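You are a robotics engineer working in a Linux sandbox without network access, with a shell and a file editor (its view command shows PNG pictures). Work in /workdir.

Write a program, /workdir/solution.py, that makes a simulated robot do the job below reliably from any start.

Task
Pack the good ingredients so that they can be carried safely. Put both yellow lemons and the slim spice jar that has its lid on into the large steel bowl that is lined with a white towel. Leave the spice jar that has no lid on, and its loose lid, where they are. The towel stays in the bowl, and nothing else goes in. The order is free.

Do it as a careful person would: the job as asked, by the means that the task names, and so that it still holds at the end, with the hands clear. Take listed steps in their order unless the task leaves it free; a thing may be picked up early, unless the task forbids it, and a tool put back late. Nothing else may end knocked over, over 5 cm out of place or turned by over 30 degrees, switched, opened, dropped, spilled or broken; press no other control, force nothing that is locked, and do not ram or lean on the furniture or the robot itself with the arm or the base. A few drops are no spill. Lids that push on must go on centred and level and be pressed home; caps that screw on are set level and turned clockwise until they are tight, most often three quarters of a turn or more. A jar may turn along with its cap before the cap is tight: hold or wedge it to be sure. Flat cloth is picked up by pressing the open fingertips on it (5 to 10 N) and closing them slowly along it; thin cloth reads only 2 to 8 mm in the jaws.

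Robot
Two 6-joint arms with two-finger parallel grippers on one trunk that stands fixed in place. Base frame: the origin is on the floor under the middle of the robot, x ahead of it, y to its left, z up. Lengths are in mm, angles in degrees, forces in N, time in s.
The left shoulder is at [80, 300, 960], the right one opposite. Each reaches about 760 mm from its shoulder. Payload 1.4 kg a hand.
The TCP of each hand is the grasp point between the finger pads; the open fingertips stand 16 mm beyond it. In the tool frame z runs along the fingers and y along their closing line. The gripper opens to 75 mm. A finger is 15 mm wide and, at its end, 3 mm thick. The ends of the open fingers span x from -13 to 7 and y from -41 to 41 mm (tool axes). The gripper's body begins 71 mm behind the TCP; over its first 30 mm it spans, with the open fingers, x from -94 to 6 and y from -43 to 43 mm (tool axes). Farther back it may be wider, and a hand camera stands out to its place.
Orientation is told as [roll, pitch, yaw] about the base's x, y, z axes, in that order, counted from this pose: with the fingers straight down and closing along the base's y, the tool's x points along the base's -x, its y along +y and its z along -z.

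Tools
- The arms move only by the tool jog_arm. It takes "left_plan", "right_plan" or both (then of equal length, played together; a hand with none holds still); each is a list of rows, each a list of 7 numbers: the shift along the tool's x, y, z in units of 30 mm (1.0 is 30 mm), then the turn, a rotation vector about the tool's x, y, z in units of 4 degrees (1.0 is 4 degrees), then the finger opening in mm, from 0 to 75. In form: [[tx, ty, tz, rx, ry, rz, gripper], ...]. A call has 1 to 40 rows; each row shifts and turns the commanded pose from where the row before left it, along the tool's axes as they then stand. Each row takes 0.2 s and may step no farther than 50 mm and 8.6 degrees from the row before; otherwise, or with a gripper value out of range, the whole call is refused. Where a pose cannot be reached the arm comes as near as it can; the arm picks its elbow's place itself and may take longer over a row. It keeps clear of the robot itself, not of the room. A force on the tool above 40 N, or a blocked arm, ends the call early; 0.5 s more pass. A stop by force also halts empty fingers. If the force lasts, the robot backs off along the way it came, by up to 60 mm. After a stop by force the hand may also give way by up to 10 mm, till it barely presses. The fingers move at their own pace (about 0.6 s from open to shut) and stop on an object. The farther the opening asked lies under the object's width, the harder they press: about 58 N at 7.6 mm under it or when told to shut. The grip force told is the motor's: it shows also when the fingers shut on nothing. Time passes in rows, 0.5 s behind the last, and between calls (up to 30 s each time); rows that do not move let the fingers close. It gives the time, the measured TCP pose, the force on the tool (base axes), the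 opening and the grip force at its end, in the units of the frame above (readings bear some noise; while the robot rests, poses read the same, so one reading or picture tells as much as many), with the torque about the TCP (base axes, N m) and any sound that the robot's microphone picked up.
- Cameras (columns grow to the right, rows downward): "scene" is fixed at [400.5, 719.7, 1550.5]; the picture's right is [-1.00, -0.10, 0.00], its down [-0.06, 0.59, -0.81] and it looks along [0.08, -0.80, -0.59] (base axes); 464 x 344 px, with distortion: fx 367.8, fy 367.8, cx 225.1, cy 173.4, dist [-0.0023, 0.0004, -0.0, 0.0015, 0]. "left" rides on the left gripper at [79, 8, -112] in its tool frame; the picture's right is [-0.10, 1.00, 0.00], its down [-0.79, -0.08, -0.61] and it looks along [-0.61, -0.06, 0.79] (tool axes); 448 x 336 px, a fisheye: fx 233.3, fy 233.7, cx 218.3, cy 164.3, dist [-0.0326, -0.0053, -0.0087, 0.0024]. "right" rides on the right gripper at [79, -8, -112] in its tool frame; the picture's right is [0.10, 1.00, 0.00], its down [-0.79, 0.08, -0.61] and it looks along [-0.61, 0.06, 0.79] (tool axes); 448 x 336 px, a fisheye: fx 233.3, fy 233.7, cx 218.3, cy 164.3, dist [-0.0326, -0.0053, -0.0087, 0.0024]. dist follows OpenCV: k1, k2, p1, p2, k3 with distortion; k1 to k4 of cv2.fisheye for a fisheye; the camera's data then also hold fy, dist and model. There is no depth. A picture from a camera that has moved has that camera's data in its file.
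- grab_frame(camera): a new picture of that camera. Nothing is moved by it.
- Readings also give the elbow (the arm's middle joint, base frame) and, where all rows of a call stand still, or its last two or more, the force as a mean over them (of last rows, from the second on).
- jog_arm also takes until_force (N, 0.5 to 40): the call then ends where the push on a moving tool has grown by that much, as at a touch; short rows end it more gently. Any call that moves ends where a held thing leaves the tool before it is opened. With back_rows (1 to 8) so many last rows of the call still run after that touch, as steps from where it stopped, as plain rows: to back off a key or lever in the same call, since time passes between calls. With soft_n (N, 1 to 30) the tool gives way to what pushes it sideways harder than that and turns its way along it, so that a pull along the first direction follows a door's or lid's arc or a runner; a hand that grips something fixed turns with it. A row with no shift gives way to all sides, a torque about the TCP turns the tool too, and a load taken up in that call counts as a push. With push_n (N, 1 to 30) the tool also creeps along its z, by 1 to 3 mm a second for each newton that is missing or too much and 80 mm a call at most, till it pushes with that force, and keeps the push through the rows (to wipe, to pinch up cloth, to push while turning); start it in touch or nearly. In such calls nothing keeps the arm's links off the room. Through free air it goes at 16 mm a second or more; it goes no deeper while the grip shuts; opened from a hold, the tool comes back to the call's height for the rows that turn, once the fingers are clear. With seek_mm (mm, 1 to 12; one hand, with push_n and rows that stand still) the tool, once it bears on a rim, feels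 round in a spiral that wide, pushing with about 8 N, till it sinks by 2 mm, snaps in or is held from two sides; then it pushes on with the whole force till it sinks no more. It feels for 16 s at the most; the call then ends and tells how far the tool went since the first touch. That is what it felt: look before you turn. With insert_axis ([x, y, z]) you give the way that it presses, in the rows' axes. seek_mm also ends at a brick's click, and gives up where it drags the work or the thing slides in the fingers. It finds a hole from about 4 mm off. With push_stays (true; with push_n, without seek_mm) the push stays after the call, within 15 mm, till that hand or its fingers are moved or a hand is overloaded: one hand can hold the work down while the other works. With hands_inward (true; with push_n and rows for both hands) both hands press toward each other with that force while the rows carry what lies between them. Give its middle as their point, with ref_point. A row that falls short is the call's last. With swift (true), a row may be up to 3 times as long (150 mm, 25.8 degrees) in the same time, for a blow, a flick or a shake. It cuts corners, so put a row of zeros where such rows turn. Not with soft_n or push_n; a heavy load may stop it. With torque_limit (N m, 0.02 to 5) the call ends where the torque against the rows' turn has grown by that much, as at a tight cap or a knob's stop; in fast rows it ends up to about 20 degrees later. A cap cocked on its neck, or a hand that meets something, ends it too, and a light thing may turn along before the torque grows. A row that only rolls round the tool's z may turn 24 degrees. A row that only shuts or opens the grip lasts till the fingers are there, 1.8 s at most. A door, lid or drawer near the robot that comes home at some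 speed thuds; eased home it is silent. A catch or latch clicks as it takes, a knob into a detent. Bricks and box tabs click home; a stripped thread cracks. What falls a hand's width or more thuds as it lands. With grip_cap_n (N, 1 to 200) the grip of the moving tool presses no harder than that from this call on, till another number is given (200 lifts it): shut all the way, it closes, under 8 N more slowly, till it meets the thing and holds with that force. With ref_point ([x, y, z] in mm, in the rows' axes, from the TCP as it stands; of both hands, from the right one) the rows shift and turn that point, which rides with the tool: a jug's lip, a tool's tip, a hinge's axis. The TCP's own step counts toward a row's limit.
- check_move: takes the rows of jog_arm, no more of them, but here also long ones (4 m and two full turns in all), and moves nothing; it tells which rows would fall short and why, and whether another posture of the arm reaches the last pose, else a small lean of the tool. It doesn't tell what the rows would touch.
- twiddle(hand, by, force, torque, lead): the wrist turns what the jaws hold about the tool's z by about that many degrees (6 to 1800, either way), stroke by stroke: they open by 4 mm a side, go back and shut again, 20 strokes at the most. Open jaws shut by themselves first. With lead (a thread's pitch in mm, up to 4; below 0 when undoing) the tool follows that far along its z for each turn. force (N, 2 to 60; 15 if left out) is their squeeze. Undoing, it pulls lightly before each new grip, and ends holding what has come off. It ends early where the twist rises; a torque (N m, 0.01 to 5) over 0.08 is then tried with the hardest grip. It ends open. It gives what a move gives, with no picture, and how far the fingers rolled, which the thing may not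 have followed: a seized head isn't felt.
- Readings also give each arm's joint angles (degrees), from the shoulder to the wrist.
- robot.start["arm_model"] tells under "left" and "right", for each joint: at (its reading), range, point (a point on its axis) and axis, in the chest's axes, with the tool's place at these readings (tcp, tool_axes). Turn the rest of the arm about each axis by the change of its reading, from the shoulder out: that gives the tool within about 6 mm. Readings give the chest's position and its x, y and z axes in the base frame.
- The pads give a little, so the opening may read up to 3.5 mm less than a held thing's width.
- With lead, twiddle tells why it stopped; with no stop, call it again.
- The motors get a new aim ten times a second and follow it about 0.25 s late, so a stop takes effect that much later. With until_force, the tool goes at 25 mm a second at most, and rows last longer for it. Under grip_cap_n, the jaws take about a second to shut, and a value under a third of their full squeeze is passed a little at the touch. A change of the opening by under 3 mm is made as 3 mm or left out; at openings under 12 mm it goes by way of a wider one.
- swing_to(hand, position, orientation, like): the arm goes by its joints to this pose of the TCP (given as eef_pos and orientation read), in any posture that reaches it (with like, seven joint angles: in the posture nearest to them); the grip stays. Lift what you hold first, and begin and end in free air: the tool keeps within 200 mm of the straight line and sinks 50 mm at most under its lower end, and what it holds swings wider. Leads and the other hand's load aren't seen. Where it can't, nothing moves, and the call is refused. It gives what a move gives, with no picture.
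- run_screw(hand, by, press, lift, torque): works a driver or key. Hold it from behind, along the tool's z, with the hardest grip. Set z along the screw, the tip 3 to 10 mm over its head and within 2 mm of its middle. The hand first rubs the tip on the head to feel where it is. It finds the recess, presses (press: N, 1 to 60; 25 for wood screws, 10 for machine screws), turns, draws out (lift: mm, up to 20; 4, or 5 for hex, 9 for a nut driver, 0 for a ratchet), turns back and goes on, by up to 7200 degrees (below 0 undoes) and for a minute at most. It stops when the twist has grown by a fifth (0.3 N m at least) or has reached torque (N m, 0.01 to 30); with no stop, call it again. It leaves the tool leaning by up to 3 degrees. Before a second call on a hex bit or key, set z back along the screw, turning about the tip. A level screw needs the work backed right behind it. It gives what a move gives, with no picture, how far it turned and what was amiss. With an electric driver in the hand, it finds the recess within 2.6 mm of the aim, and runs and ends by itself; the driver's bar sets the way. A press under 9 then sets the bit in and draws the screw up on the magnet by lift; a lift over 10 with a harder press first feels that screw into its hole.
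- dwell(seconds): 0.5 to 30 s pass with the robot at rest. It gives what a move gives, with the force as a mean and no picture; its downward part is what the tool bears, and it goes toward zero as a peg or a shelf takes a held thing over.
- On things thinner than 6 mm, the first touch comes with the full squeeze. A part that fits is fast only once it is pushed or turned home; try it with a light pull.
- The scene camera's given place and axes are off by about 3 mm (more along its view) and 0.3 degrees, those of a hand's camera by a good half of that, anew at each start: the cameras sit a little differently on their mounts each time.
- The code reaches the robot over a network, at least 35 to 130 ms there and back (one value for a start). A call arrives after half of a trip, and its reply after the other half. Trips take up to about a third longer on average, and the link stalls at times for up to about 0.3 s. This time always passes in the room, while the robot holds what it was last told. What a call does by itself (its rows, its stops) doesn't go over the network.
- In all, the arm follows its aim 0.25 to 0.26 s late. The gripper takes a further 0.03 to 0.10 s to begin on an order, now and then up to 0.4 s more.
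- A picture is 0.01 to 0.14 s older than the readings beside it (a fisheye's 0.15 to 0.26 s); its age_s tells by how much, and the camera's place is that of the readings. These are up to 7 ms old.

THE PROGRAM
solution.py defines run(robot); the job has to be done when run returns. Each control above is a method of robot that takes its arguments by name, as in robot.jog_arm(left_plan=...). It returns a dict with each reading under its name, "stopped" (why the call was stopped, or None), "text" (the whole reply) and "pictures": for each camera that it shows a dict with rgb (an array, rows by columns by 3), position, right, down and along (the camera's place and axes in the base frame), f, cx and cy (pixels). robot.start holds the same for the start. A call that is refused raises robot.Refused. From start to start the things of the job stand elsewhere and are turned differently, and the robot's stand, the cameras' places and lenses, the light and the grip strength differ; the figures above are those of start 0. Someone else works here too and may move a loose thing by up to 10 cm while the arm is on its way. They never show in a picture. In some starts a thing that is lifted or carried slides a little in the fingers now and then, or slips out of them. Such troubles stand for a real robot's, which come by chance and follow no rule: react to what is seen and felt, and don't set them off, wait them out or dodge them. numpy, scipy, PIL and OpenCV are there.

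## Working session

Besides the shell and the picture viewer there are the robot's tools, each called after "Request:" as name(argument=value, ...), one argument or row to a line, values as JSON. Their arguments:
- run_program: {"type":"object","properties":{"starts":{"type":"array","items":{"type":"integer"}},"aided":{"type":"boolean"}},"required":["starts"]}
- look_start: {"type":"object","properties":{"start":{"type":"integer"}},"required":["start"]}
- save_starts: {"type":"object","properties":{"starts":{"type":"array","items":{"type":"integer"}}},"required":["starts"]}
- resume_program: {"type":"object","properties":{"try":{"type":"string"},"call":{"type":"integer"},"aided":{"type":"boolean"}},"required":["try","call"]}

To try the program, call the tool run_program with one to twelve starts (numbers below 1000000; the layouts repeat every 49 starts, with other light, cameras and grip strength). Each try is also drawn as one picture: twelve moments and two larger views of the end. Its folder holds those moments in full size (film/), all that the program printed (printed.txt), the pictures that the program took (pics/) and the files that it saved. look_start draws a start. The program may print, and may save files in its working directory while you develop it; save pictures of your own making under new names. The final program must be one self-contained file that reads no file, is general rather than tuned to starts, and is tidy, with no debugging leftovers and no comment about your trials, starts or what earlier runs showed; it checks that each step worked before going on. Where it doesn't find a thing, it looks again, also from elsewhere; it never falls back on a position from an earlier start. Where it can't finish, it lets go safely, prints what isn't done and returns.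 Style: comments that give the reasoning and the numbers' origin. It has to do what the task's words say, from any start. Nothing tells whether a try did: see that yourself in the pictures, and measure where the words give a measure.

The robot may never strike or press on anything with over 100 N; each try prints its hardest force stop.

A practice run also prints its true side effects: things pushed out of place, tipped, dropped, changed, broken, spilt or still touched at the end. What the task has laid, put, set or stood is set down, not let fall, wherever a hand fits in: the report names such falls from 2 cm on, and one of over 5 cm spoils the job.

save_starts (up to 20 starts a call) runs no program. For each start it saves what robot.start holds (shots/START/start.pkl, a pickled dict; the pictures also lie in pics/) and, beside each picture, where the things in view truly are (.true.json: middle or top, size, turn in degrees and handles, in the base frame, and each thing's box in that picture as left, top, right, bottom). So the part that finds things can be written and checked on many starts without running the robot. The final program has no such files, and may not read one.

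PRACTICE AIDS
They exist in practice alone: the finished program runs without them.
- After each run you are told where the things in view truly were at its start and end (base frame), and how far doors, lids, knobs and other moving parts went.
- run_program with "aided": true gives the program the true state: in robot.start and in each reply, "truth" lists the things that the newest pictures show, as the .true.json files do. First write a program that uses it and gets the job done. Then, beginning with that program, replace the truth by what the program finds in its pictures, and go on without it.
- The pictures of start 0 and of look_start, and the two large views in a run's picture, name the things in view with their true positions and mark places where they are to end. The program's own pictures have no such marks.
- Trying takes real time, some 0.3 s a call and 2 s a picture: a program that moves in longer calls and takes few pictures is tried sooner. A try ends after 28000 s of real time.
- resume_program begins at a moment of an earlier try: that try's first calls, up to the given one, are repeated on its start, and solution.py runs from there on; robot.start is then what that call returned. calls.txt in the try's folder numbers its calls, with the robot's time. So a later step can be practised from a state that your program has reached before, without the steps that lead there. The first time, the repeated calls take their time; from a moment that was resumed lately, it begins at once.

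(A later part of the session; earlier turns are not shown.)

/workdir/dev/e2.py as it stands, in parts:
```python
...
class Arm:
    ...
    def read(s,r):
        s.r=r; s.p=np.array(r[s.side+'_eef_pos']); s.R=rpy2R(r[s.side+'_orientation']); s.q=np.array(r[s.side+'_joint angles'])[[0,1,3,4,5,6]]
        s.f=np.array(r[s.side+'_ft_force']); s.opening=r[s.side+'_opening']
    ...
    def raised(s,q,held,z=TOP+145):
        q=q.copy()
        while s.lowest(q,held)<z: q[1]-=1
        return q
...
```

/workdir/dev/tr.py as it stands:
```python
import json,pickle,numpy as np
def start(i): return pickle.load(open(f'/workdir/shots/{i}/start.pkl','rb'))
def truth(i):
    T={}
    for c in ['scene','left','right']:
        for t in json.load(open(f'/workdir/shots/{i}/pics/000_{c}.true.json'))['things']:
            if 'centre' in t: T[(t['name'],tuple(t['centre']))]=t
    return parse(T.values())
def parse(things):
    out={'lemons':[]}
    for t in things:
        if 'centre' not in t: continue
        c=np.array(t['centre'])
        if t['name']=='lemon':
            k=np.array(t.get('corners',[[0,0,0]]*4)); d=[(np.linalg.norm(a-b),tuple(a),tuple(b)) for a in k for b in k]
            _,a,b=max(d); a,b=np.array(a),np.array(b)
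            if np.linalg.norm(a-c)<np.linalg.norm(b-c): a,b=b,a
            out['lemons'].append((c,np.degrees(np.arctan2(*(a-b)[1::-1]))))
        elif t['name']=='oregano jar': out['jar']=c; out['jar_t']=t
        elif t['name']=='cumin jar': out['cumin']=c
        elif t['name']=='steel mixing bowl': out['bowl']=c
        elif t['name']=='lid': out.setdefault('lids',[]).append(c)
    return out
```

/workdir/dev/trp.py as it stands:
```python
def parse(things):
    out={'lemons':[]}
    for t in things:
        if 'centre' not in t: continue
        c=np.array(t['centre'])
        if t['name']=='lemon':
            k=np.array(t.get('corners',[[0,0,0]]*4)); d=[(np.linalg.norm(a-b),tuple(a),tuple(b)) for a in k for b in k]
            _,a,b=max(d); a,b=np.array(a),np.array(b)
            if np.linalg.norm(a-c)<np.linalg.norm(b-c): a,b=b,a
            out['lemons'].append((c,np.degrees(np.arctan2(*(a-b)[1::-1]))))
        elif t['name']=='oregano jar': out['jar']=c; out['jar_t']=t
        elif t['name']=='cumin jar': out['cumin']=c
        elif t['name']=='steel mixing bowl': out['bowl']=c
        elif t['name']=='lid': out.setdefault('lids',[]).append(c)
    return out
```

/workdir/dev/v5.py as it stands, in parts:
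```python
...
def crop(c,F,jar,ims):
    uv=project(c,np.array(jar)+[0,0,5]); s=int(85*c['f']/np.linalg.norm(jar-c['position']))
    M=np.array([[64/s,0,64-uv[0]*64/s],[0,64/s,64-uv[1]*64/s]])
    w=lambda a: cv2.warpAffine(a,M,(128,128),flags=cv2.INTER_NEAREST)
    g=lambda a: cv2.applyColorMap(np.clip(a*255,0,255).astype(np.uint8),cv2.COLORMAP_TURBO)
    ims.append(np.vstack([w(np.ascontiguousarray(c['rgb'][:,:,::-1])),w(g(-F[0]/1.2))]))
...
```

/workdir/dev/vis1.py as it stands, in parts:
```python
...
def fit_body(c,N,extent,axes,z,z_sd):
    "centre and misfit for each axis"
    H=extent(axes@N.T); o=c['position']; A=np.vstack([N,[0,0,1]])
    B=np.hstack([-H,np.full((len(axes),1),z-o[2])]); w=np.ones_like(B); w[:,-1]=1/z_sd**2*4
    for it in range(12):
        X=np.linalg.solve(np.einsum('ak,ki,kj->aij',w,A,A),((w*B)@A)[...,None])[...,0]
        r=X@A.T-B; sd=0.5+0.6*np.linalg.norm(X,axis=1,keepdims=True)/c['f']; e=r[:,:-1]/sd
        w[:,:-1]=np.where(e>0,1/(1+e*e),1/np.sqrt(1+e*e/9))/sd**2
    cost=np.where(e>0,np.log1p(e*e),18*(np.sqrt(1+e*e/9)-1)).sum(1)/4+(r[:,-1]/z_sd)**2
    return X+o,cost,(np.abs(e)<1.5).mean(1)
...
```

View /workdir/view/a.png

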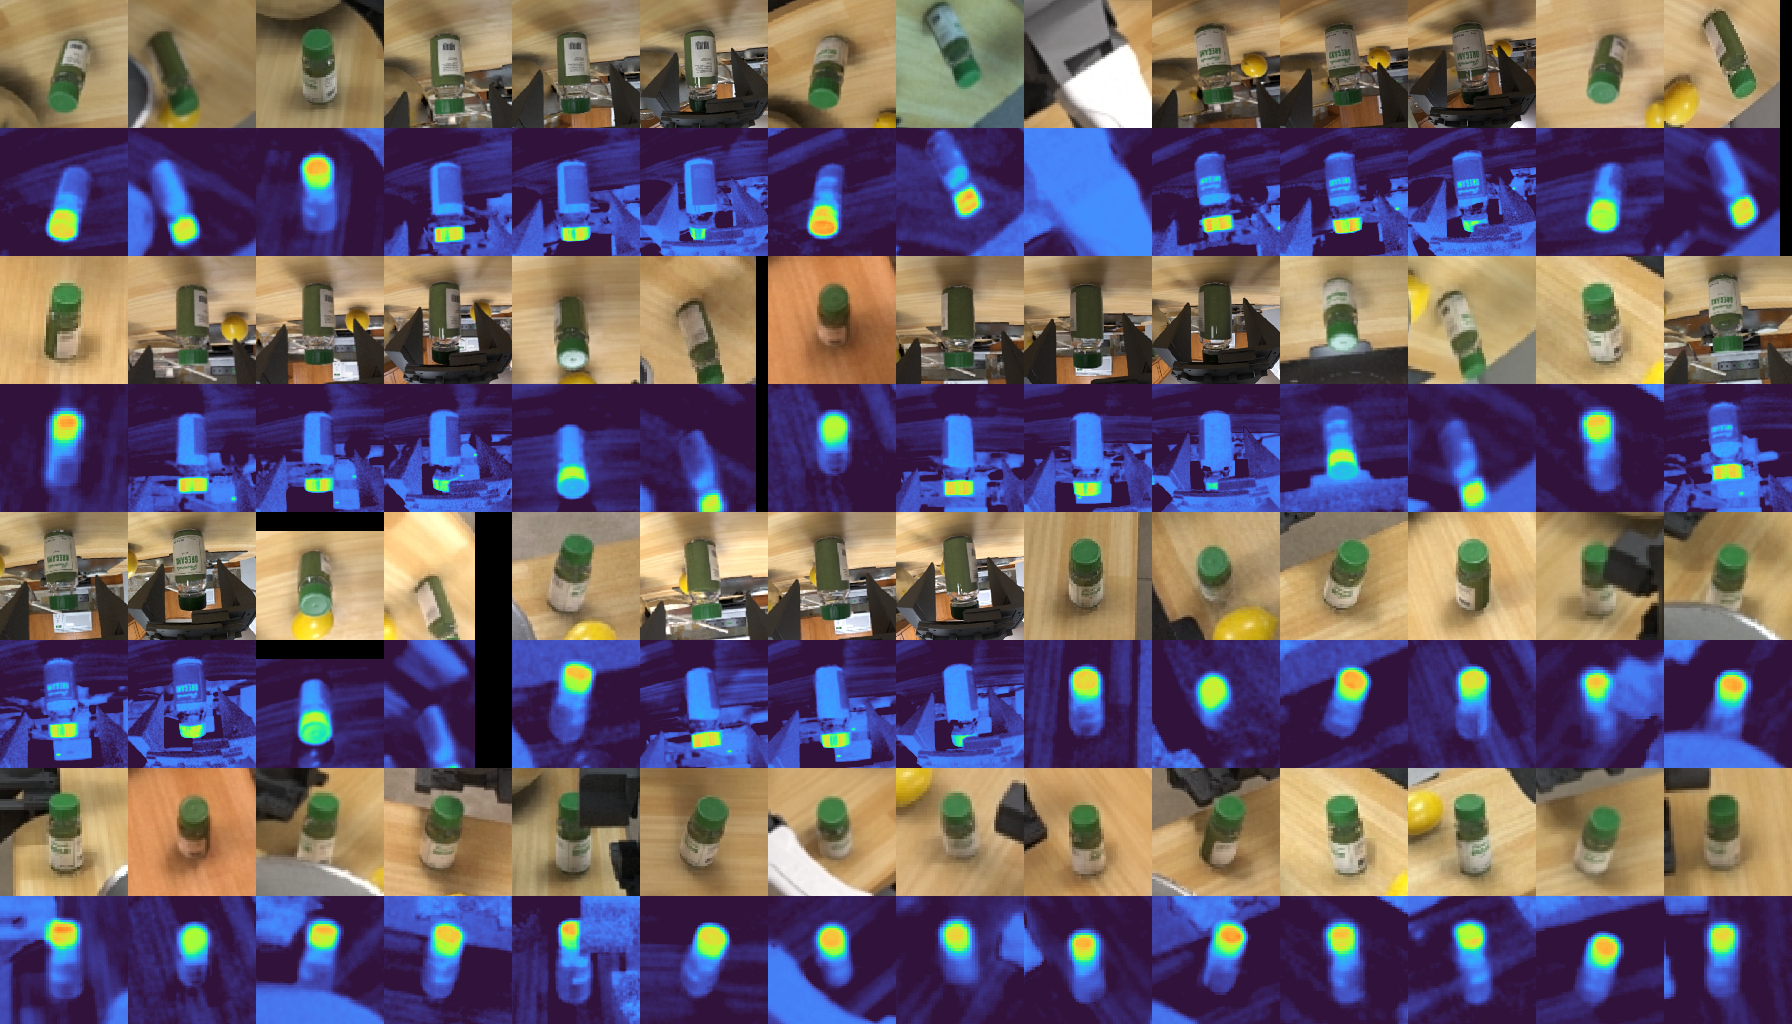

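```bash
mkdir -p /workdir/src; cd /workdir/src; cat > p1.py <<'E'
"""Pack both lemons and the closed spice jar into the towel-lined steel bowl.

Each round looks over the counter, takes one thing under the eye of the hand's camera,
lowers it into the bowl until it touches, lets go and looks into the bowl.

The arms are soft, and a hand truly lies some degrees and millimetres off its reading.
So every move is measured from where the hand has got to, and the last stretch to a
thing or into the bowl is aimed with that hand's own camera, which shares the error.

Lengths are in mm, angles in degrees, places in the base frame unless said otherwise.
"""
import copy
from collections import Counter, namedtuple

import cv2
import numpy as np
from scipy import ndimage
from scipy.optimize import least_squares
from scipy.spatial.transform import Rotation

# ---------------------------------------------------------------- things and their sizes

WANTED = Counter(lemon=2, jar=1)
UP = np.array([0.0, 0.0, 1.0])
COUNTER_Z = 875.0
WORK_AREA = np.array([[280.0, -650.0], [900.0, 650.0]])  # the counter, as far as arms reach

# The bowl is 125 high and 256 across; inside it is half an ellipsoid with a flat floor.
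# Its place is always given by the middle of its rim.
BOWL_HEIGHT, RIM_RADIUS, BOWL_FLOOR = 125.0, 128.0, 4.0
WALL_RADIUS, WALL_DEPTH = 123.0, 135.0
RIM_Z = COUNTER_Z + BOWL_HEIGHT
TOWEL = 12.0  # what the crumpled towel keeps of its thickness under a load

# A lemon is 85 x 57, a jar 100 x 43, a lid 18 x 39. For clearances each is a row of balls:
# (place along its axis, radius).
LEMON_RADIUS, LEMON_HALF, JAR_RADIUS, JAR_HALF = 28.7, 40.5, 21.5, 50.0
LID_RADIUS, LID_HALF, LID_PLACE = 19.5, 9.0, 44.0
JAR_BALLS = [(t, 23.5) for t in (-32, -16, 0, 18, 35)]
BALLS = {"lemon": [(-24, 19), (-11, 27), (0, 29), (11, 27), (24, 19)], "jar": JAR_BALLS,
         "open jar": JAR_BALLS, "loose lid": [(0, 20)]}


def unit(v):
    return v / (np.linalg.norm(v, axis=-1, keepdims=True) + 1e-12)


def turn(axis, degrees):
    """Rotation matrices about one axis, for one angle or an array of them."""
    return Rotation.from_rotvec(np.multiply.outer(degrees, axis), degrees=True).as_matrix()


def level(degrees):
    """Level unit vectors with these headings."""
    a = np.radians(degrees)
    return np.stack([np.cos(a), np.sin(a), 0 * a], -1)


def grid(*values):
    return np.stack(np.meshgrid(*values, indexing="ij"), -1).reshape(-1, len(values))


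def across(a, b):
    """Distance seen from above."""
    return np.linalg.norm((a - b)[..., :2], axis=-1)


class Thing:
    """A thing's kind, middle and long axis (for a jar: toward its lid)."""

    def __init__(self, kind, centre, axis, doubt=0.0, heading_misfit=None):
        self.kind, self.centre, self.axis = kind, centre, axis
        self.doubt = doubt  # likely error of the place: the surest sighting counts
        self.heading_misfit = heading_misfit  # a lemon's misfit for each of HEADINGS

    def balls(self):
        return np.array([[*(self.centre + t * self.axis), r] for t, r in BALLS[self.kind]])

    def moved(self, shift, rotation=np.eye(3)):
        """The thing turned about the origin, then shifted."""
        other = copy.copy(self)
        other.centre, other.axis = rotation @ self.centre + shift, rotation @ self.axis
        return other


# ---------------------------------------------------------------- the arm and the hand

SIGN = {"left": 1, "right": -1}
X, Y = np.eye(3)[:2]
FINGERS_DOWN = np.diag([-1.0, 1.0, -1.0])  # the tool's axes at orientation [0, 0, 0]
OPEN = 75.0

# Link lengths and joint ranges as robot.start["arm_model"] gives them. The third of the
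# seven joint readings is always zero and is left out.
SHOULDER, SHOULDER_OUT = np.array([60.0, 300.0, 960.0]), 20.0
UPPER_ARM, FOREARM, FOREARM_BEND, WRIST, HAND, HAND_ASIDE = 264.0, 252.2, 13.8, 74.0, 166.3, 44.0
JOINT_RANGE = np.array([[-148, 173], [-88, 118], [2, 175], [-88, 88], [2, 178], [-118, 118]])
JOINT_SPARE = 4.0  # soft joints need some travel beyond the pose that they are to hold
STRETCH = UPPER_ARM + FOREARM - 6  # shoulder to wrist; a straight elbow can't be steered

Pose = namedtuple("Pose", "tcp axes")  # axes: the tool's x, y and z as columns


def shoulder(side):
    return SHOULDER * [1, SIGN[side], 1]


def bearing(side, point):
    """Heading from the shoulder to a point."""
    x, y, _ = point - shoulder(side)
    return np.degrees(np.arctan2(y, x))


def tool_axes(heading, lean, roll):
    """Fingers that lean from straight down toward a heading, rolled about themselves."""
    return turn(UP, heading) @ turn(-Y, lean) @ FINGERS_DOWN @ turn(UP, roll)


def joints_for(side, tcp, axes):
    """Joint angles (elbow up) and shoulder-to-wrist distance, for one pose or many."""
    sign, x, y, z = SIGN[side], axes[..., 0], axes[..., 1], axes[..., 2]
    wrist = tcp - HAND * z - HAND_ASIDE * x - shoulder(side)
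    heading = np.arctan2(wrist[..., 1], wrist[..., 0])
    c, s = np.cos(heading), np.sin(heading)
    sideways = np.arcsin(np.clip(z[..., 1] * c - z[..., 0] * s, -1, 1))
    pitch = np.arctan2(z[..., 0] * c + z[..., 1] * s, z[..., 2]) % (2 * np.pi)
    out = np.hypot(wrist[..., 0], wrist[..., 1]) - SHOULDER_OUT - WRIST * np.sin(pitch)
    rise = wrist[..., 2] - WRIST * np.cos(pitch)
    stretch = np.hypot(out, rise)
    elbow = np.arccos(np.clip(
        (stretch**2 - UPPER_ARM**2 - FOREARM**2) / (2 * UPPER_ARM * FOREARM), -1, 1))
    lift = np.arctan2(out, rise) - np.arctan2(FOREARM * np.sin(elbow),
                                              UPPER_ARM + FOREARM * np.cos(elbow))
    normal = np.stack([-np.cos(pitch) * c, -np.cos(pitch) * s, np.sin(pitch)], -1)
    roll = np.arctan2((y * normal).sum(-1), -(x * normal).sum(-1))
    angles = np.stack([-sign * heading, lift, elbow, pitch - lift - elbow,
                       sign * sideways, -sign * roll], -1)
    return np.degrees(angles) + [0, 0, FOREARM_BEND, -FOREARM_BEND, 90, 0], stretch


def chain(side, joints):
    """Elbow, wrist and the tool's pose at these joint angles."""
    sign = SIGN[side]
    axes = turn(UP, -sign * joints[0])
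    upper = axes @ turn(Y, joints[1])
    fore = upper @ turn(Y, joints[2] - FOREARM_BEND)
    link = fore @ turn(Y, joints[3] + FOREARM_BEND)
    tool = link @ turn(X, -sign * (joints[4] - 90)) @ turn(UP, -sign * joints[5])
    elbow = shoulder(side) + SHOULDER_OUT * axes[:, 0] + UPPER_ARM * upper[:, 2]
    wrist = elbow + FOREARM * fore[:, 2]
    return Pose(wrist + WRIST * link[:, 2] + tool @ [HAND_ASIDE, 0, HAND], tool)


def reachable(side, tcp, axes, spare=0.0):
    joints, stretch = joints_for(side, tcp, axes)
    inside = (joints > JOINT_RANGE[:, 0] + JOINT_SPARE) & (joints < JOINT_RANGE[:, 1] - JOINT_SPARE)
    return inside.all(-1) & (stretch < STRETCH - spare)


def pitch_axis(side, pose):
    """The shoulder's level axis; a positive turn about it raises the hand."""
    return level(-SIGN[side] * joints_for(side, *pose)[0][0] - 90)


def hand_balls(opening):
    """The hand as balls (x, y, z, radius) in the tool frame, after the gripper's stated
    extents and its look: wedge-shaped fingers, a plate, the motor, the camera's stalk."""
    finger = [(3, 1.5, 14, 2), (-8, 1.5, 14, 2), (1, 2, 0, 4), (-18, 2, 0, 4), (0, 7, -20, 6),
              (-36, 5, -20, 6), (0, 13, -38, 6), (-30, 12, -38, 6), (-60, 6, -38, 6),
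              (0, 19, -54, 6), (-30, 18, -54, 6), (-58, 14, -54, 6), (-82, 6, -52, 6)]
    balls = [(x, s * (opening / 2 + y), z, r) for s in (-1, 1) for x, y, z, r in finger]
    balls += [(x, y, -70, 10) for x in (-84, -57, -31, -4) for y in (-33, 0, 33)]
    balls += [(-82, y, -90, 12) for y in (-12, 12)]
    balls += [(-44, 0, z, 30) for z in (-100, -125, -150, -175)]
    balls += [(x, 0, -117, 7) for x in (0, 20, 40, 60)] + [(84, 0, -119, 21)]
    return np.array(balls, float)


def carried(balls, tcp, axes):
    """Middles of tool-frame balls in the base frame, for one pose or many."""
    return np.einsum("...ij,mj->...mi", axes, balls[:, :3]) + tcp[..., None, :]


E
cat > p2.py <<'E'
# ---------------------------------------------------------------- seeing

# Colours are log ratios, taken against the counter's wood in the same camera. That cancels
# the light and the camera's cast. Steel, towel and label all come out at GREY.
GREY = np.array([-0.19, -0.37])  # (red / green, green / blue)
HEADINGS = np.arange(0.0, 180.0, 6.0)
RING = level(np.arange(0.0, 360.0, 4.0))


class View:
    """A picture with its camera. `wood` is that camera's colour of the counter."""

    def __init__(self, picture, on_hand, wood=None):
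        self.lens = picture
        self.position = np.array(picture["position"], float)
        self.axes = np.array([picture["right"], picture["down"], picture["along"]], float)
        # The stated errors of a camera's place, and what they do to a height seen with it.
        self.angle_sd, self.place_sd, self.height_sd = (3.5, 10, 18) if on_hand else (0.3, 2, 4)
        # The blur and the 12 grey levels keep the grain of dark parts out of the ratios.
        log = np.log(cv2.GaussianBlur(picture["rgb"].astype(np.float32), (0, 0), 0.7) + 12)
        colour = log[..., :2] - log[..., 1:]
        self.wood = self.counter_colour(colour) if wood is None else wood
        red, warm = np.moveaxis(colour - self.wood, -1, 0)
        self.greenness = -red
        self.woodness = np.clip(1 - (red * GREY[0] + warm * GREY[1]) / (GREY @ GREY), 0, 1)
        # Each limit lies between the wood's grain and the thing's colour in shadow.
        self.yellow = (warm > 0.3) & (red > -0.25) & (red < 0.1 + 0.08 * warm)
        self.green = (red < -0.48) & (warm > -0.3)

    def counter_colour(self, colour):
        """Wood is the warm majority of what lies where the counter is."""
        points = grid(np.arange(450.0, 760, 10), np.arange(-450.0, 451, 10), [COUNTER_Z])
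        seen = np.stack([self.sample(colour[..., k], points) for k in (0, 1)], -1)
        seen = seen[np.isfinite(seen).all(1)]
        warmth = seen.sum(1)
        return np.median(seen[warmth > np.percentile(warmth, 80) - 0.25], 0)

    def project(self, points):
        c, k = self.lens, self.lens["dist"]
        x, y, z = np.moveaxis((points - self.position) @ self.axes.T, -1, 0)
        if c["model"] == "fisheye":
            r = np.hypot(x, y) + 1e-9
            t = np.minimum(np.arctan2(r, z), 1.45)  # beyond the picture the series turns back
            t2 = t * t
            scale = t * (1 + t2 * (k[0] + t2 * (k[1] + t2 * (k[2] + t2 * k[3])))) / r
            a, b = x * scale, y * scale
        else:
            x, y = x / np.maximum(z, 1), y / np.maximum(z, 1)
            r2 = np.minimum(x * x + y * y, 3.0)
            scale = 1 + r2 * (k[0] + r2 * (k[1] + r2 * k[4]))
            a = x * scale + 2 * k[2] * x * y + k[3] * (r2 + 2 * x * x)
            b = y * scale + 2 * k[3] * x * y + k[2] * (r2 + 2 * y * y)
        return np.stack([c["f"] * a + c["cx"], c["fy"] * b + c["cy"]], -1)

    def rays(self, pixels):
        c = self.lens
        matrix = np.array([[c["f"], 0, c["cx"]], [0, c["fy"], c["cy"]], [0, 0, 1]])
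        undistort = cv2.fisheye.undistortPoints if c["model"] == "fisheye" else cv2.undistortPoints
        flat = undistort(np.array(pixels, float).reshape(-1, 1, 2), matrix, np.array(c["dist"], float))
        return unit(np.insert(flat[:, 0], 2, 1, axis=1)) @ self.axes

    def sample(self, image, points):
        """The image's values at these places; NaN outside the picture."""
        column, row = np.moveaxis(self.project(points), -1, 0)
        return ndimage.map_coordinates(image, [row, column], order=1, cval=np.nan)

    def pixel_size(self, points):
        return np.linalg.norm(points - self.position, axis=-1) / self.lens["f"]

    def corrected(self, tilt, rise, pivot):
        """The same picture from a camera tilted about the pivot and raised."""
        other = copy.copy(self)
        other.axes = self.axes @ tilt.T
        other.position = pivot + tilt @ (self.position - pivot) + rise * UP
        return other

    def doubt(self, centre):
        distance = np.linalg.norm(centre - self.position)
        return self.place_sd + distance * np.radians(self.angle_sd) + 2 * distance / self.lens["f"]


# The bowl. Its outside mirrors the wood and its inside is grey, so the rim is a step
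# from grey to wood all round.

RimFit = namedtuple("RimFit", "bowl tilt rise view support")


def rim_edges(view, bowl, span):
    """Pixels of the strongest grey-to-wood step within `span` of each bit of the rim."""
    offsets = np.arange(-span - 8.0, span + 8.5)
    points = bowl + (RIM_RADIUS + offsets)[:, None] * RING[:, None]
    step = ndimage.correlate1d(view.sample(view.woodness, points),
                               np.r_[-np.ones(7), 0, np.ones(7)] / 7, axis=1, mode="nearest")
    step = np.nan_to_num(step) * (np.abs(offsets) <= span)
    best = np.arange(len(RING)), step.argmax(1)
    return view.project(points[best][step[best] > 0.35])


def rim_misses(view, sights, bowl):
    """How far sight lines (in the camera's axes) pass from the rim."""
    rays = sights @ view.axes
    way = (bowl[2] - view.position[2]) / np.minimum(rays[:, 2], -0.05)
    outward = view.position + way[:, None] * rays - bowl
    normal = unit(np.cross(np.cross(UP, outward), rays))
    return (np.linalg.norm(outward, axis=1) - RIM_RADIUS) * np.abs((normal * unit(outward)).sum(1))


def fit_rim(view, pivot, guess, span):
    """Finds the bowl within `span` of a guess. A level circle of known size and height also
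    tells how the camera is tilted about the pivot and how much higher it is than read."""
    offsets = np.arange(-span, span + 1.0, 8)
    heights = np.array([-2, -1, 0, 1, 2]) * view.place_sd if view.place_sd > 5 else [0]
    places = guess + grid(offsets, offsets, heights)

    def ring(radius):
        return view.sample(view.woodness, places[:, None] + radius * RING[::3])

    score = np.nan_to_num(ring(RIM_RADIUS + 10) - ring(RIM_RADIUS - 10)).mean(1)
    score -= 0.5 * np.nan_to_num(ring(RIM_RADIUS - 35)).mean(1)
    found = places[score.argmax()]

    def state(x):
        tilt = Rotation.from_rotvec([x[2], x[3], 0], degrees=True).as_matrix()
        return np.array([x[0], x[1], RIM_Z]), tilt, x[4], view.corrected(tilt, x[4], pivot)

    def residuals(x, sights, scale):
        bowl, _, _, seen_from = state(x)
        miss = rim_misses(seen_from, sights, bowl) / scale
        return np.r_[0.7 * np.sign(miss) * np.sqrt(np.log1p(miss**2)),  # stray edges count little
                     x[2:4] / view.angle_sd, x[4] / view.place_sd]

    x = np.array([found[0], found[1], 0, 0, RIM_Z - found[2]])
    for span, scale in ((22, 5.0), (14, 2.5), (10, 1.5)):
        bowl, _, _, seen_from = state(x)
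        edges = rim_edges(seen_from, bowl, span)
        if len(edges) < 15:
            return None
        sights = view.rays(edges) @ view.axes.T
        x = least_squares(residuals, x, args=(sights, scale)).x
    bowl, tilt, rise, seen_from = state(x)
    near = 1.5 + 0.6 * view.pixel_size(bowl)
    support = (np.abs(rim_misses(seen_from, sights, bowl)) < near).sum() / len(RING)
    return RimFit(bowl, tilt, rise, seen_from, support) if support > 0.3 else None


def meets_bowl(view, point, bowl):
    """Whether the bowl lies on the sight line to a point, which is then in it or mirrored."""
    line = view.position + np.linspace(0, 1, 80)[:, None] * (point - view.position) - bowl
    inside = np.linalg.norm(line / [WALL_RADIUS, WALL_RADIUS, WALL_DEPTH], axis=1) < 0.9
    return bool((inside & (line[:, 2] < 0)).any())


# Lemons and the loose lid. Both are yellow; their size and shape tell them apart.

def blobs(mask, least):
    """Pixel lists of a mask's blobs; round blobs that touch are cut at their waist."""
    labels, _ = ndimage.label(mask)
    for label, box in enumerate(ndimage.find_objects(labels), 1):
        part = np.pad(ndimage.binary_fill_holes(labels[box] == label), 1)
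        if part.sum() < least:
            continue
        depth = ndimage.distance_transform_edt(part)
        seeds = []
        for floor in depth.max() * 0.9 ** np.arange(2, 14):
            cores, count = ndimage.label(depth >= floor)
            for core in set(range(1, count + 1)) - {cores[seed] for seed in seeds}:
                peak = np.unravel_index(np.argmax(depth * (cores == core)), depth.shape)
                if not seeds or depth[peak] > max(1.2 * floor, floor + 1.2):
                    seeds.append(peak)
        pixels = np.argwhere(part)
        owner = np.argmin([((pixels - seed)**2).sum(1) - depth[seed]**2 for seed in seeds], 0)
        for k in range(len(seeds)):
            if (owner == k).sum() >= least:
                yield pixels[owner == k][:, ::-1] + [box[1].start - 1, box[0].start - 1]


def tangent_planes(view, pixels):
    """Outward normals of 36 planes through the camera that touch a blob's outline."""
    outline = view.rays(cv2.convexHull(pixels.astype(np.int32))[:, 0])
    middle = view.rays(pixels.mean(0))[0]
    first = unit(np.cross(middle, view.axes[1]))
    around = level(np.arange(0.0, 360, 10))[:, :2] @ [first, np.cross(middle, first)]
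    reach = ((outline / (outline @ middle)[:, None]) @ around.T).max(0) + 0.3 / view.lens["f"]
    return unit(around - reach[:, None] * middle)


def fit_body(view, normals, extents, z, z_sd):
    """Middles and misfits of a convex body that touches the planes, at a height near z.
    `extents` holds, for each way that it may lie, how far it reaches along each normal."""
    rows = np.vstack([normals, UP])
    wanted = np.hstack([-extents, np.full((len(extents), 1), z - view.position[2])])
    weight = np.ones_like(wanted)
    weight[:, -1] = 4 / z_sd**2  # neighbouring planes share pixels: four count as one
    for _ in range(12):
        way = np.linalg.solve(np.einsum("ak,ki,kj->aij", weight, rows, rows),
                              ((weight * wanted) @ rows)[..., None])[..., 0]
        miss = way @ rows.T - wanted
        sd = 0.5 + 0.6 * view.pixel_size(view.position + way)[:, None]
        e = miss[:, :-1] / sd
        # A part of the body may be hidden (e > 0), but the blob can't stick out of it.
        weight[:, :-1] = np.where(e > 0, 1 / (1 + e * e), 1 / np.sqrt(1 + e * e / 9)) / sd**2
    misfit = np.where(e > 0, np.log1p(e * e), 18 * (np.sqrt(1 + e * e / 9) - 1)).sum(1) / 4
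    return view.position + way, misfit + (miss[:, -1] / z_sd)**2


def find_yellow(view, ground, ground_sd):
    """Lemons and loose lids that lie on a ground of about this height."""
    found = []
    for pixels in blobs(view.yellow, 12):
        normals = tangent_planes(view, pixels)
        along = level(HEADINGS) @ normals.T
        extents = np.sqrt(LEMON_RADIUS**2 + (LEMON_HALF**2 - LEMON_RADIUS**2) * along**2)
        centres, misfit = fit_body(view, normals, extents, ground + LEMON_RADIUS, ground_sd)
        steep = np.abs(normals[None, :, 2])
        extents = LID_RADIUS * np.sqrt(1 - steep**2) + LID_HALF * steep
        (lid,), (lid_misfit,) = fit_body(view, normals, extents, ground + LID_HALF, ground_sd)
        k = misfit.argmin()
        # A whole outline leaves a misfit under 8; one that is a third hidden, about 20.
        if misfit[k] < min(lid_misfit, 24):
            found.append(Thing("lemon", centres[k], level(HEADINGS[k]),
                               view.doubt(centres[k]) + 2 * misfit[k], misfit))
        elif lid_misfit < 12:
            found.append(Thing("loose lid", lid, UP, view.doubt(lid) + 2 * lid_misfit))
    return found


# Jars. The closed one is known by its green lid. Glare and shadow eat into that lid,
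# so its place comes from the outline of the whole jar against the wood.

def outline_table(start, end, radius, cap):
    """Points on a cylinder's outline: (along the axis, sideways, bulge of the end,
    outward normal sideways, outward normal along the axis). `cap` is its free end's sign."""
    sides = [(t, s * radius, 0, s, 0) for t in np.arange(start + 4, end, 7.0) for s in (-1, 1)]
    ends = [(end if cap > 0 else start, radius * s, cap * radius * c, 0.4 * s, cap)
            for c, s, _ in level(np.arange(-48.0, 49, 16))]
    return np.array(sides + ends)


BODY_OUTLINE = outline_table(-JAR_HALF + 1, 18, JAR_RADIUS, -1)
LID_OUTLINE = outline_table(LID_PLACE - LID_HALF, LID_PLACE + LID_HALF, LID_RADIUS, 1)


def outline_step(view, image, table, centres, axes, band):
    """By how much the image is higher just inside each outline point than just outside."""
    sight = unit(centres - view.position)
    side = unit(np.cross(axes, sight))
    upward = np.cross(sight, side)
    bulge = np.cross(side, axes)
    bulge *= np.sign((bulge * upward).sum(1, keepdims=True))
    points = centres[:, None] + table[:, :3] @ np.stack([axes, side, bulge], 1)
    normals = table[:, 3:] @ np.stack([side, upward], 1)
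    normals *= np.maximum(band, 1.2 * view.pixel_size(centres))[:, None, None]
    steps = [view.sample(image, points - k * normals) - view.sample(image, points + k * normals)
             for k in (0.5, 1.3)]
    return np.nan_to_num(np.mean(steps, 0))


def fit_jar(view, pixels, upright, ground, ground_sd):
    """The standing or lying jar that best explains a green blob, and its score (0 to 1)."""
    body, lid = np.clip(view.greenness / 0.22, 0, 1), np.clip(view.greenness / 0.6, 0, 1)
    height = ground + (JAR_HALF if upright else JAR_RADIUS)

    def score(lids, axes, band):
        centres = lids - LID_PLACE * axes
        slant = np.linalg.norm(axes[:, :2], axis=1) if upright else axes[:, 2]
        return (0.6 * outline_step(view, body, BODY_OUTLINE, centres, axes, band).mean(1)
                + 0.4 * outline_step(view, lid, LID_OUTLINE, centres, axes, band).mean(1)
                - 0.02 * ((centres[:, 2] - height) / ground_sd)**2
                - 0.01 * (np.degrees(slant) / (view.angle_sd + 0.5))**2)

    # The lid lies on the blob's sight line, at a fitting height and at most as large as seen.
    way = 70 * 1.01 ** np.arange(330)
    lids = view.position + way[:, None] * view.rays(pixels.mean(0))
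    area = len(pixels) * (way / view.lens["f"])**2
    lids = lids[(np.abs(lids[:, 2] - height - upright * LID_PLACE) < 2.5 * ground_sd)
                & (area > 150) & (area < 2600)]
    if not len(lids):
        return None, 0.0
    lids = lids[::1 + len(lids) // 25]
    axes = UP[None] if upright else level(np.arange(0.0, 360, 12))
    lids, axes = np.repeat(lids, len(axes), 0), np.tile(axes, (len(lids), 1))
    # Refine: scatter round the best few, ever closer, and judge by an ever narrower band.
    noise = np.random.default_rng(0).normal
    scores = score(lids, axes, 8.0)
    for spread in (6.0, 4.5, 3.0, 2.0, 1.4, 1.0):
        parents = np.resize(np.argsort(-scores)[:8], 240)
        lids, axes = lids[parents], axes[parents]
        lids = lids + spread * (noise(size=(240, 3))
                                + 2 * noise(size=(240, 1)) * unit(lids - view.position))
        wobble = np.radians(0.6 * spread) * noise(size=(240, 3))
        axes = unit(axes + wobble * (1 if upright else [2, 2, 1]))
        scores = score(lids, axes, 1.5 + spread)
    k = scores.argmax()
    centre = lids[k] - LID_PLACE * axes[k]
    axis = UP if upright else unit(axes[k] * [1, 1, 0])
    return Thing("jar", centre, axis, view.doubt(centre) + 60 * (1 - scores[k])), scores[k]


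def find_closed_jar(view, ground, ground_sd):
    fits = [fit_jar(view, pixels, upright, ground, ground_sd)
            for pixels in blobs(view.green, 10) for upright in (True, False)]
    DBG_FITS[:] = fits  #DBG
    fits = [(jar, score) for jar, score in fits if score > 0.25 and on_counter(jar)]
    return [max(fits, key=lambda fit: fit[1])[0]] if fits else []


def find_open_jar(view, closed):
    """A standing jar's label against the wood, away from the closed jar."""
    places = grid(*[np.arange(low, high, 7) for low, high in WORK_AREA.T], [COUNTER_Z + JAR_HALF])
    places = places[view.sample(view.woodness, places - 15 * UP) < 0.5]
    for jar in closed:
        places = places[across(places, jar.centre) > 60]
    if not len(places):
        return []
    label = BODY_OUTLINE[BODY_OUTLINE[:, 0] < 5]
    step = outline_step(view, 1 - view.woodness, label, places, UP + 0 * places, 9.0)
    parts = label[:, 3] == 1, label[:, 3] == -1, label[:, 4] != 0
    score = np.min([step[:, part].mean(1) for part in parts], 0)  # both sides and the foot
    best = places[score.argmax()]
    DBG_FITS[:] = [(best, score.max())]  #DBG
    return [Thing("open jar", best, UP, view.doubt(best))] if score.max() > 0.3 else []


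def on_counter(thing):
    return bool(((thing.centre[:2] > WORK_AREA[0]) & (thing.centre[:2] < WORK_AREA[1])).all())


DBG_FITS = []  #DBG
E
cat > /workdir/dev/b1.py <<'E'
import sys,time,pickle
for f in ('p1','p2'): exec(open(f'/workdir/src/{f}.py').read())
exec(open('trp.py').read())
import tr
np.set_printoptions(precision=1,suppress=True,linewidth=170)
E=[];t0=time.time()
for i in range(40):
    v=View(tr.start(i)['pictures']['scene'],False); T=tr.truth(i)
    t1=time.time(); r=fit_rim(v,v.position,np.array([600,0,RIM_Z]),256); t2=time.time()
    J=find_closed_jar(v,875,v.height_sd); t3=time.time(); fs=[round(s,2) for j,s in DBG_FITS if s>0.1]
    O=find_open_jar(v,J); b,s=DBG_FITS[0]; t4=time.time()
    Ls=[t for t in find_yellow(v,875,v.height_sd) if on_counter(t) and not meets_bowl(v,t.centre,r.bowl)]
    print(i,'bowl',(r.bowl-T['bowl'])[:2],round(r.support,2),'jar',[(j.centre-T['jar'],int(j.axis[2])) for j in J],fs,'open',(b-T['bowl']-[140,-200,0])[:2],round(s,2),
      [(t.kind[:3],int(min(np.linalg.norm(t.centre-c) for c in ([l[0] for l in T['lemons']] if t.kind=='lemon' else [T['bowl']+[120,-280,-53]])))) for t in Ls])
print(t2-t1,t3-t2,t4-t3,time.time()-t4)
E
cd /workdir/dev; python3 b1.py | sed 's/np.float64//g;s/array//g'
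```

```text
0 bowl [-2.2  9.4] 0.71 jar [(([  8.1, -29.9, -29.3]), 0)] [(0.38), (0.4)] open [-391.  552.] 0.17 [('lem', 9), ('lem', 3)]
1 bowl [ 1.2 -5.7] 0.7 jar [(([-47.7,  26.4, -29.5]), 0)] [(0.35), (0.39)] open [-433.  -58.] 0.18 [('lem', 7), ('lem', 8)]
2 bowl [0.4 1.8] 0.83 jar [(([ 3.9, -4.1, -0.7]), 1)] [(0.43), (0.36)] open [-301. -199.] 0.29 [('lem', 5), ('loo', 10), ('lem', 5)]
3 bowl [1.6 9.8] 0.92 jar [(([ 0.2, -2.3, -0.5]), 1)] [(0.38), (0.25)] open [-5. -1.] 0.31 [('lem', 4), ('loo', 7), ('lem', 4)]
4 bowl [14.8 -4.6] 0.98 jar [(([-1.4,  3.6, -0.8]), 1)] [(0.4), (0.36)] open [-385.   54.] 0.18 [('lem', 3), ('lem', 5)]
5 bowl [-2.3  7.6] 0.9 jar [(([-1. , -2.2, -2. ]), 1)] [(0.33), (0.32)] open [-5. -3.] 0.16 [('lem', 2), ('lem', 3)]
6 bowl [-2.4 10. ] 0.64 jar [(([ 17.3, -19.7, -28.8]), 0)] [(0.28), (0.29)] open [-321. -114.] 0.26 [('lem', 11), ('loo', 4), ('lem', 8)]
7 bowl [  3.9 -11.3] 0.96 jar [(([ -5.1,  14.3, -28.9]), 0)] [(0.36), (0.36)] open [-371. -135.] 0.29 [('lem', 8), ('lem', 4), ('loo', 4)]
8 bowl [-1.  -8.8] 0.81 jar [(([  2.8,  74.8, -28.7]), 0)] [(0.37), (0.4)] open [-285.  474.] 0.25 [('lem', 1), ('lem', 2), ('loo', 2)]
9 bowl [-5.3  4.6] 0.89 jar [(([-1.1, -7.5, -0.6]), 1)] [(0.28), (0.24)] open [-301. -346.] 0.26 [('lem', 4), ('loo', 12), ('lem', 7)]
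10 bowl [ 0.6 -8.3] 0.86 jar [(([-26.8,  58.6, -29.2]), 0)] [(0.36), (0.41)] open [-371.  698.] 0.16 [('lem', 7), ('lem', 3)]
11 bowl [ 5.7 -3.4] 0.76 jar [(([-24.3,  -5. , -29.4]), 0)] [(0.31), (0.32)] open [-391. -164.] 0.13 [('lem', 7), ('lem', 6), ('loo', 4)]
12 bowl [1.5 3.4] 0.72 jar [(([ 3.1,  0.1, -0. ]), 1)] [(0.34), (0.33)] open [-335.  404.] 0.19 [('lem', 24), ('lem', 3)]
13 bowl [3.1 1.8] 0.77 jar [(([-0.8, -0.3, -0.7]), 1)] [(0.35), (0.33)] open [-419. -150.] 0.12 [('lem', 6), ('lem', 3), ('loo', 5)]
14 bowl [-3.7  1.2] 0.86 jar [(([ 4.2, -4.4, -0.2]), 1)] [(0.37), (0.24)] open [-280.  -50.] 0.32 [('loo', 9), ('lem', 5), ('lem', 6)]
15 bowl [4.2 0.5] 0.72 jar [(([ 5.9, -7. , -0.1]), 1)] [(0.35), (0.29)] open [-321. -114.] 0.28 [('lem', 14), ('loo', 14), ('lem', 10)]
16 bowl [-10.6 -12.9] 0.81 jar [(([  3.4,  14.6, -28.8]), 0)] [(0.35), (0.37)] open [-301.  545.] 0.41 [('lem', 11), ('lem', 9)]
17 bowl [14.5 -3.7] 0.97 jar [(([ 2.1, 10.3, -0.2]), 1)] [(0.38), (0.36)] open [-370.  -44.] 0.25 [('lem', 8), ('lem', 7)]
18 bowl [-6.4 -9.1] 0.78 jar [(([ 24.2,  32.6, -28.7]), 0)] [(0.37), (0.4)] open [-328.  552.] 0.4 [('lem', 7), ('lem', 6)]Traceback (most recent call last):
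  File "/workdir/dev/b1.py", line 12, in <module>
    Ls=[t for t in find_yellow(v,875,v.height_sd) if on_counter(t) and not meets_bowl(v,t.centre,r.bowl)]
                                                                                                 ^^^^^^
AttributeError: 'NoneType' object has no attribute 'bowl'
```

```bash
cd /workdir/src; python3 - <<'E'
s=open('p2.py').read()
a=s.index('def rim_edges'); b=s.index('def rim_misses')
s=s[:a]+'''def rim_edges(view, bowl, span):
    """Pixels of the strongest grey-to-wood step within `span` mm of each bit of the rim."""
    points = bowl + RIM_RADIUS * RING
    rim = view.project(points)
    normal = unit(np.roll(rim, -1, 0) - np.roll(rim, 1, 0))[:, ::-1] * [1, -1]
    normal *= np.sign((normal * (view.project(points + RING) - rim)).sum(1))[:, None]
    reach = span / view.pixel_size(points) + 1
    offsets = np.arange(-reach.max() - 4, reach.max() + 4, 0.5)
    pixels = rim[:, None] + offsets[:, None] * normal[:, None]
    step = ndimage.correlate1d(at_pixels(view.woodness, pixels),
                               np.r_[-np.ones(7), 0, np.ones(7)] / 7, axis=1, mode="nearest")
    step = np.nan_to_num(step) * (np.abs(offsets) < reach[:, None])
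    best = np.arange(len(RING)), step.argmax(1)
    return pixels[best][step[best] > 0.35]


'''+s[b:]
s=s.replace('''        """The image's values at these places; NaN outside the picture."""
        column, row = np.moveaxis(self.project(points), -1, 0)
        return ndimage.map_coordinates(image, [row, column], order=1, cval=np.nan)
''','''        return at_pixels(image, self.project(points))
''')
s=s.replace('''class View:''','''def at_pixels(image, pixels):
    """The image's values at these (column, row) places; NaN outside the picture."""
    return ndimage.map_coordinates(image, [pixels[..., 1], pixels[..., 0]], order=1, cval=np.nan)


class View:''')
s=s.replace('''    normals *= np.maximum(band, 1.2 * view.pixel_size(centres))[:, None, None]
    steps = [view.sample(image, points - k * normals) - view.sample(image, points + k * normals)
             for k in (0.5, 1.3)]''','''    normals *= np.maximum(band, 1.6 * view.pixel_size(centres))[:, None, None]
    steps = [view.sample(image, points - k * normals) - view.sample(image, points + k * normals)
             for k in (0.5, 1.6)]''')
s=s.replace("score = np.nan_to_num(ring(RIM_RADIUS + 10) - ring(RIM_RADIUS - 10)).mean(1)\n    score -= 0.5 * np.nan_to_num(ring(RIM_RADIUS - 35)).mean(1)","score = np.nan_to_num(ring(RIM_RADIUS + 10) - ring(RIM_RADIUS - 10) - ring(70)).mean(1)")
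open('p2.py','w').write(s)
E
cd ../dev; cat > b1.py <<'E'
import sys,time,pickle
for f in ('p1','p2'): exec(open(f'/workdir/src/{f}.py').read())
exec(open('trp.py').read())
import tr
np.set_printoptions(precision=1,suppress=True,linewidth=170)
E=[]
for i in range(40):
    v=View(tr.start(i)['pictures']['scene'],False); T=tr.truth(i)
    r=fit_rim(v,v.position,np.array([600,0,RIM_Z]),256)
    if r is None: print(i,'none'); continue
    E.append([*(r.bowl-T['bowl'])[:2],r.rise,r.support*100])
E=np.array(E); print(E.mean(0),E.std(0),E.min(0),E.max(0))
for run in ('006_start0','006_start14','006_start22','006_start9','006_start18'):
    print(run); L=pickle.load(open(f'../runs/{run}/log.pkl','rb')); ref={e['cam']:View(e['pic'],True).wood for e in L if e['tag']=='survey'}
    for e in L:
        if e['cam']=='scene' or e['tag'] not in('survey','pre90_jar','pre45_jar','pre0_jar'): continue
        v=View(e['pic'],True,ref[e['cam']]); T=parse(e['truth']); t0=time.time()
        J=find_closed_jar(v,875,v.height_sd); fs=[round(float(s),2) for j,s in DBG_FITS if s>0.15]; t1=time.time()
        s=f"  {e['cam'][0]} {e['tag']:10s} {[(str(j.centre-T.get('jar',0)),int(j.axis[2])) for j in J]} {fs} {t1-t0:.1f}s"
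        if e['tag']=='survey':
            O=find_open_jar(v,J); b,sc=DBG_FITS[0]; s+=f" open {b-T.get('cumin',0)} {sc:.2f}"
        print(s)
E
python3 b1.py
```

```text
[ 0.3 -1.5 -0.8 85.2] [ 8.   7.   1.1 10.1] [-13.2 -14.5  -4.1  46.7] [ 18.8  22.4   1.3 100. ]
006_start0
  l survey     [('[24.8 -4.5 -3.6]', 1)] [0.49, 0.43] 0.0s open [106. 286.   0.] 0.42
  r survey     [('[ 45.3  19.9 -15.8]', 1)] [0.53, 0.52] 0.0s open [ 120. -162.    0.] 0.43
  l pre90_jar  [('[ 7.4 -5.2 16.1]', 1)] [0.61, 0.61] 0.0s
  l pre45_jar  [('[-1.4 -3.6 17.8]', 1)] [0.6, 0.6] 0.0s
  l pre0_jar   [] [] 0.0s
006_start14
  l survey     [('[ 21.  -19.1 -10.8]', 1)] [0.47, 0.45] 0.0s open [ 35. 293.   0.] 0.52
  r survey     [('[ 21.6  56.9 -33.9]', 0)] [0.43, 0.51] 0.0s open [  56. -148.    0.] 0.51
  l pre90_jar  [('[ 4.8 -5.9  2.3]', 1)] [0.53] 0.0s
  l pre45_jar  [('[ 0.7 -1.5  6.8]', 1)] [0.21, 0.55] 0.0s
  l pre0_jar   [] [0.23, 0.24] 0.0s
006_start22
  l survey     [('[ 25.2   0.9 -18.7]', 1)] [0.41, 0.41] 0.0s open [169. 833.   0.] 0.38
  r survey     [('[ 26.3 100.3 -29.2]', 0)] [0.52, 0.53] 0.0s open [120. -98.   0.] 0.44
  l pre90_jar  [('[10.  -2.9  9.1]', 1)] [0.5] 0.0s
  l pre45_jar  [('[ 2.5 -2.5 10.2]', 1)] [0.5] 0.0s
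  l pre0_jar   [('[ 40.9 -23.4  22.8]', 1)] [0.27] 0.0s
006_start9
  l survey     [('[ 27.5 -11.5  -3.7]', 1)] [0.35, 0.28] 0.0s open [ 77. 641.   0.] 0.43
  r survey     [('[112.9 213.  -18.4]', 0)] [0.45, 0.56] 0.0s open [  56. -248.    0.] 0.44
  l pre90_jar  [('[ 5.1 -5.1 13.5]', 1)] [0.49] 0.0s
  l pre45_jar  [('[-5.  -2.5 15.1]', 1)] [0.4, 0.4] 0.0s
  l pre0_jar   [] [] 0.0s
006_start18
  l survey     [('[ 48.6  -8.3 -35.3]', 0)] [0.27, 0.29] 0.0s open [169. 790.   0.] 0.45
  r survey     [('[105.7 159.8 -20.3]', 0)] [0.43, 0.54] 0.0s open [ 148. -162.    0.] 0.42
  l pre90_jar  [('[ 9.5 -4.7 -9.9]', 1)] [0.44, 0.24] 0.0s
  l pre45_jar  [('[ 1.8 -4.  -4.3]', 1)] [0.41] 0.0s
  l pre0_jar   [('[ 58.8 -13.1  11.4]', 1)] [0.43] 0.0s
```

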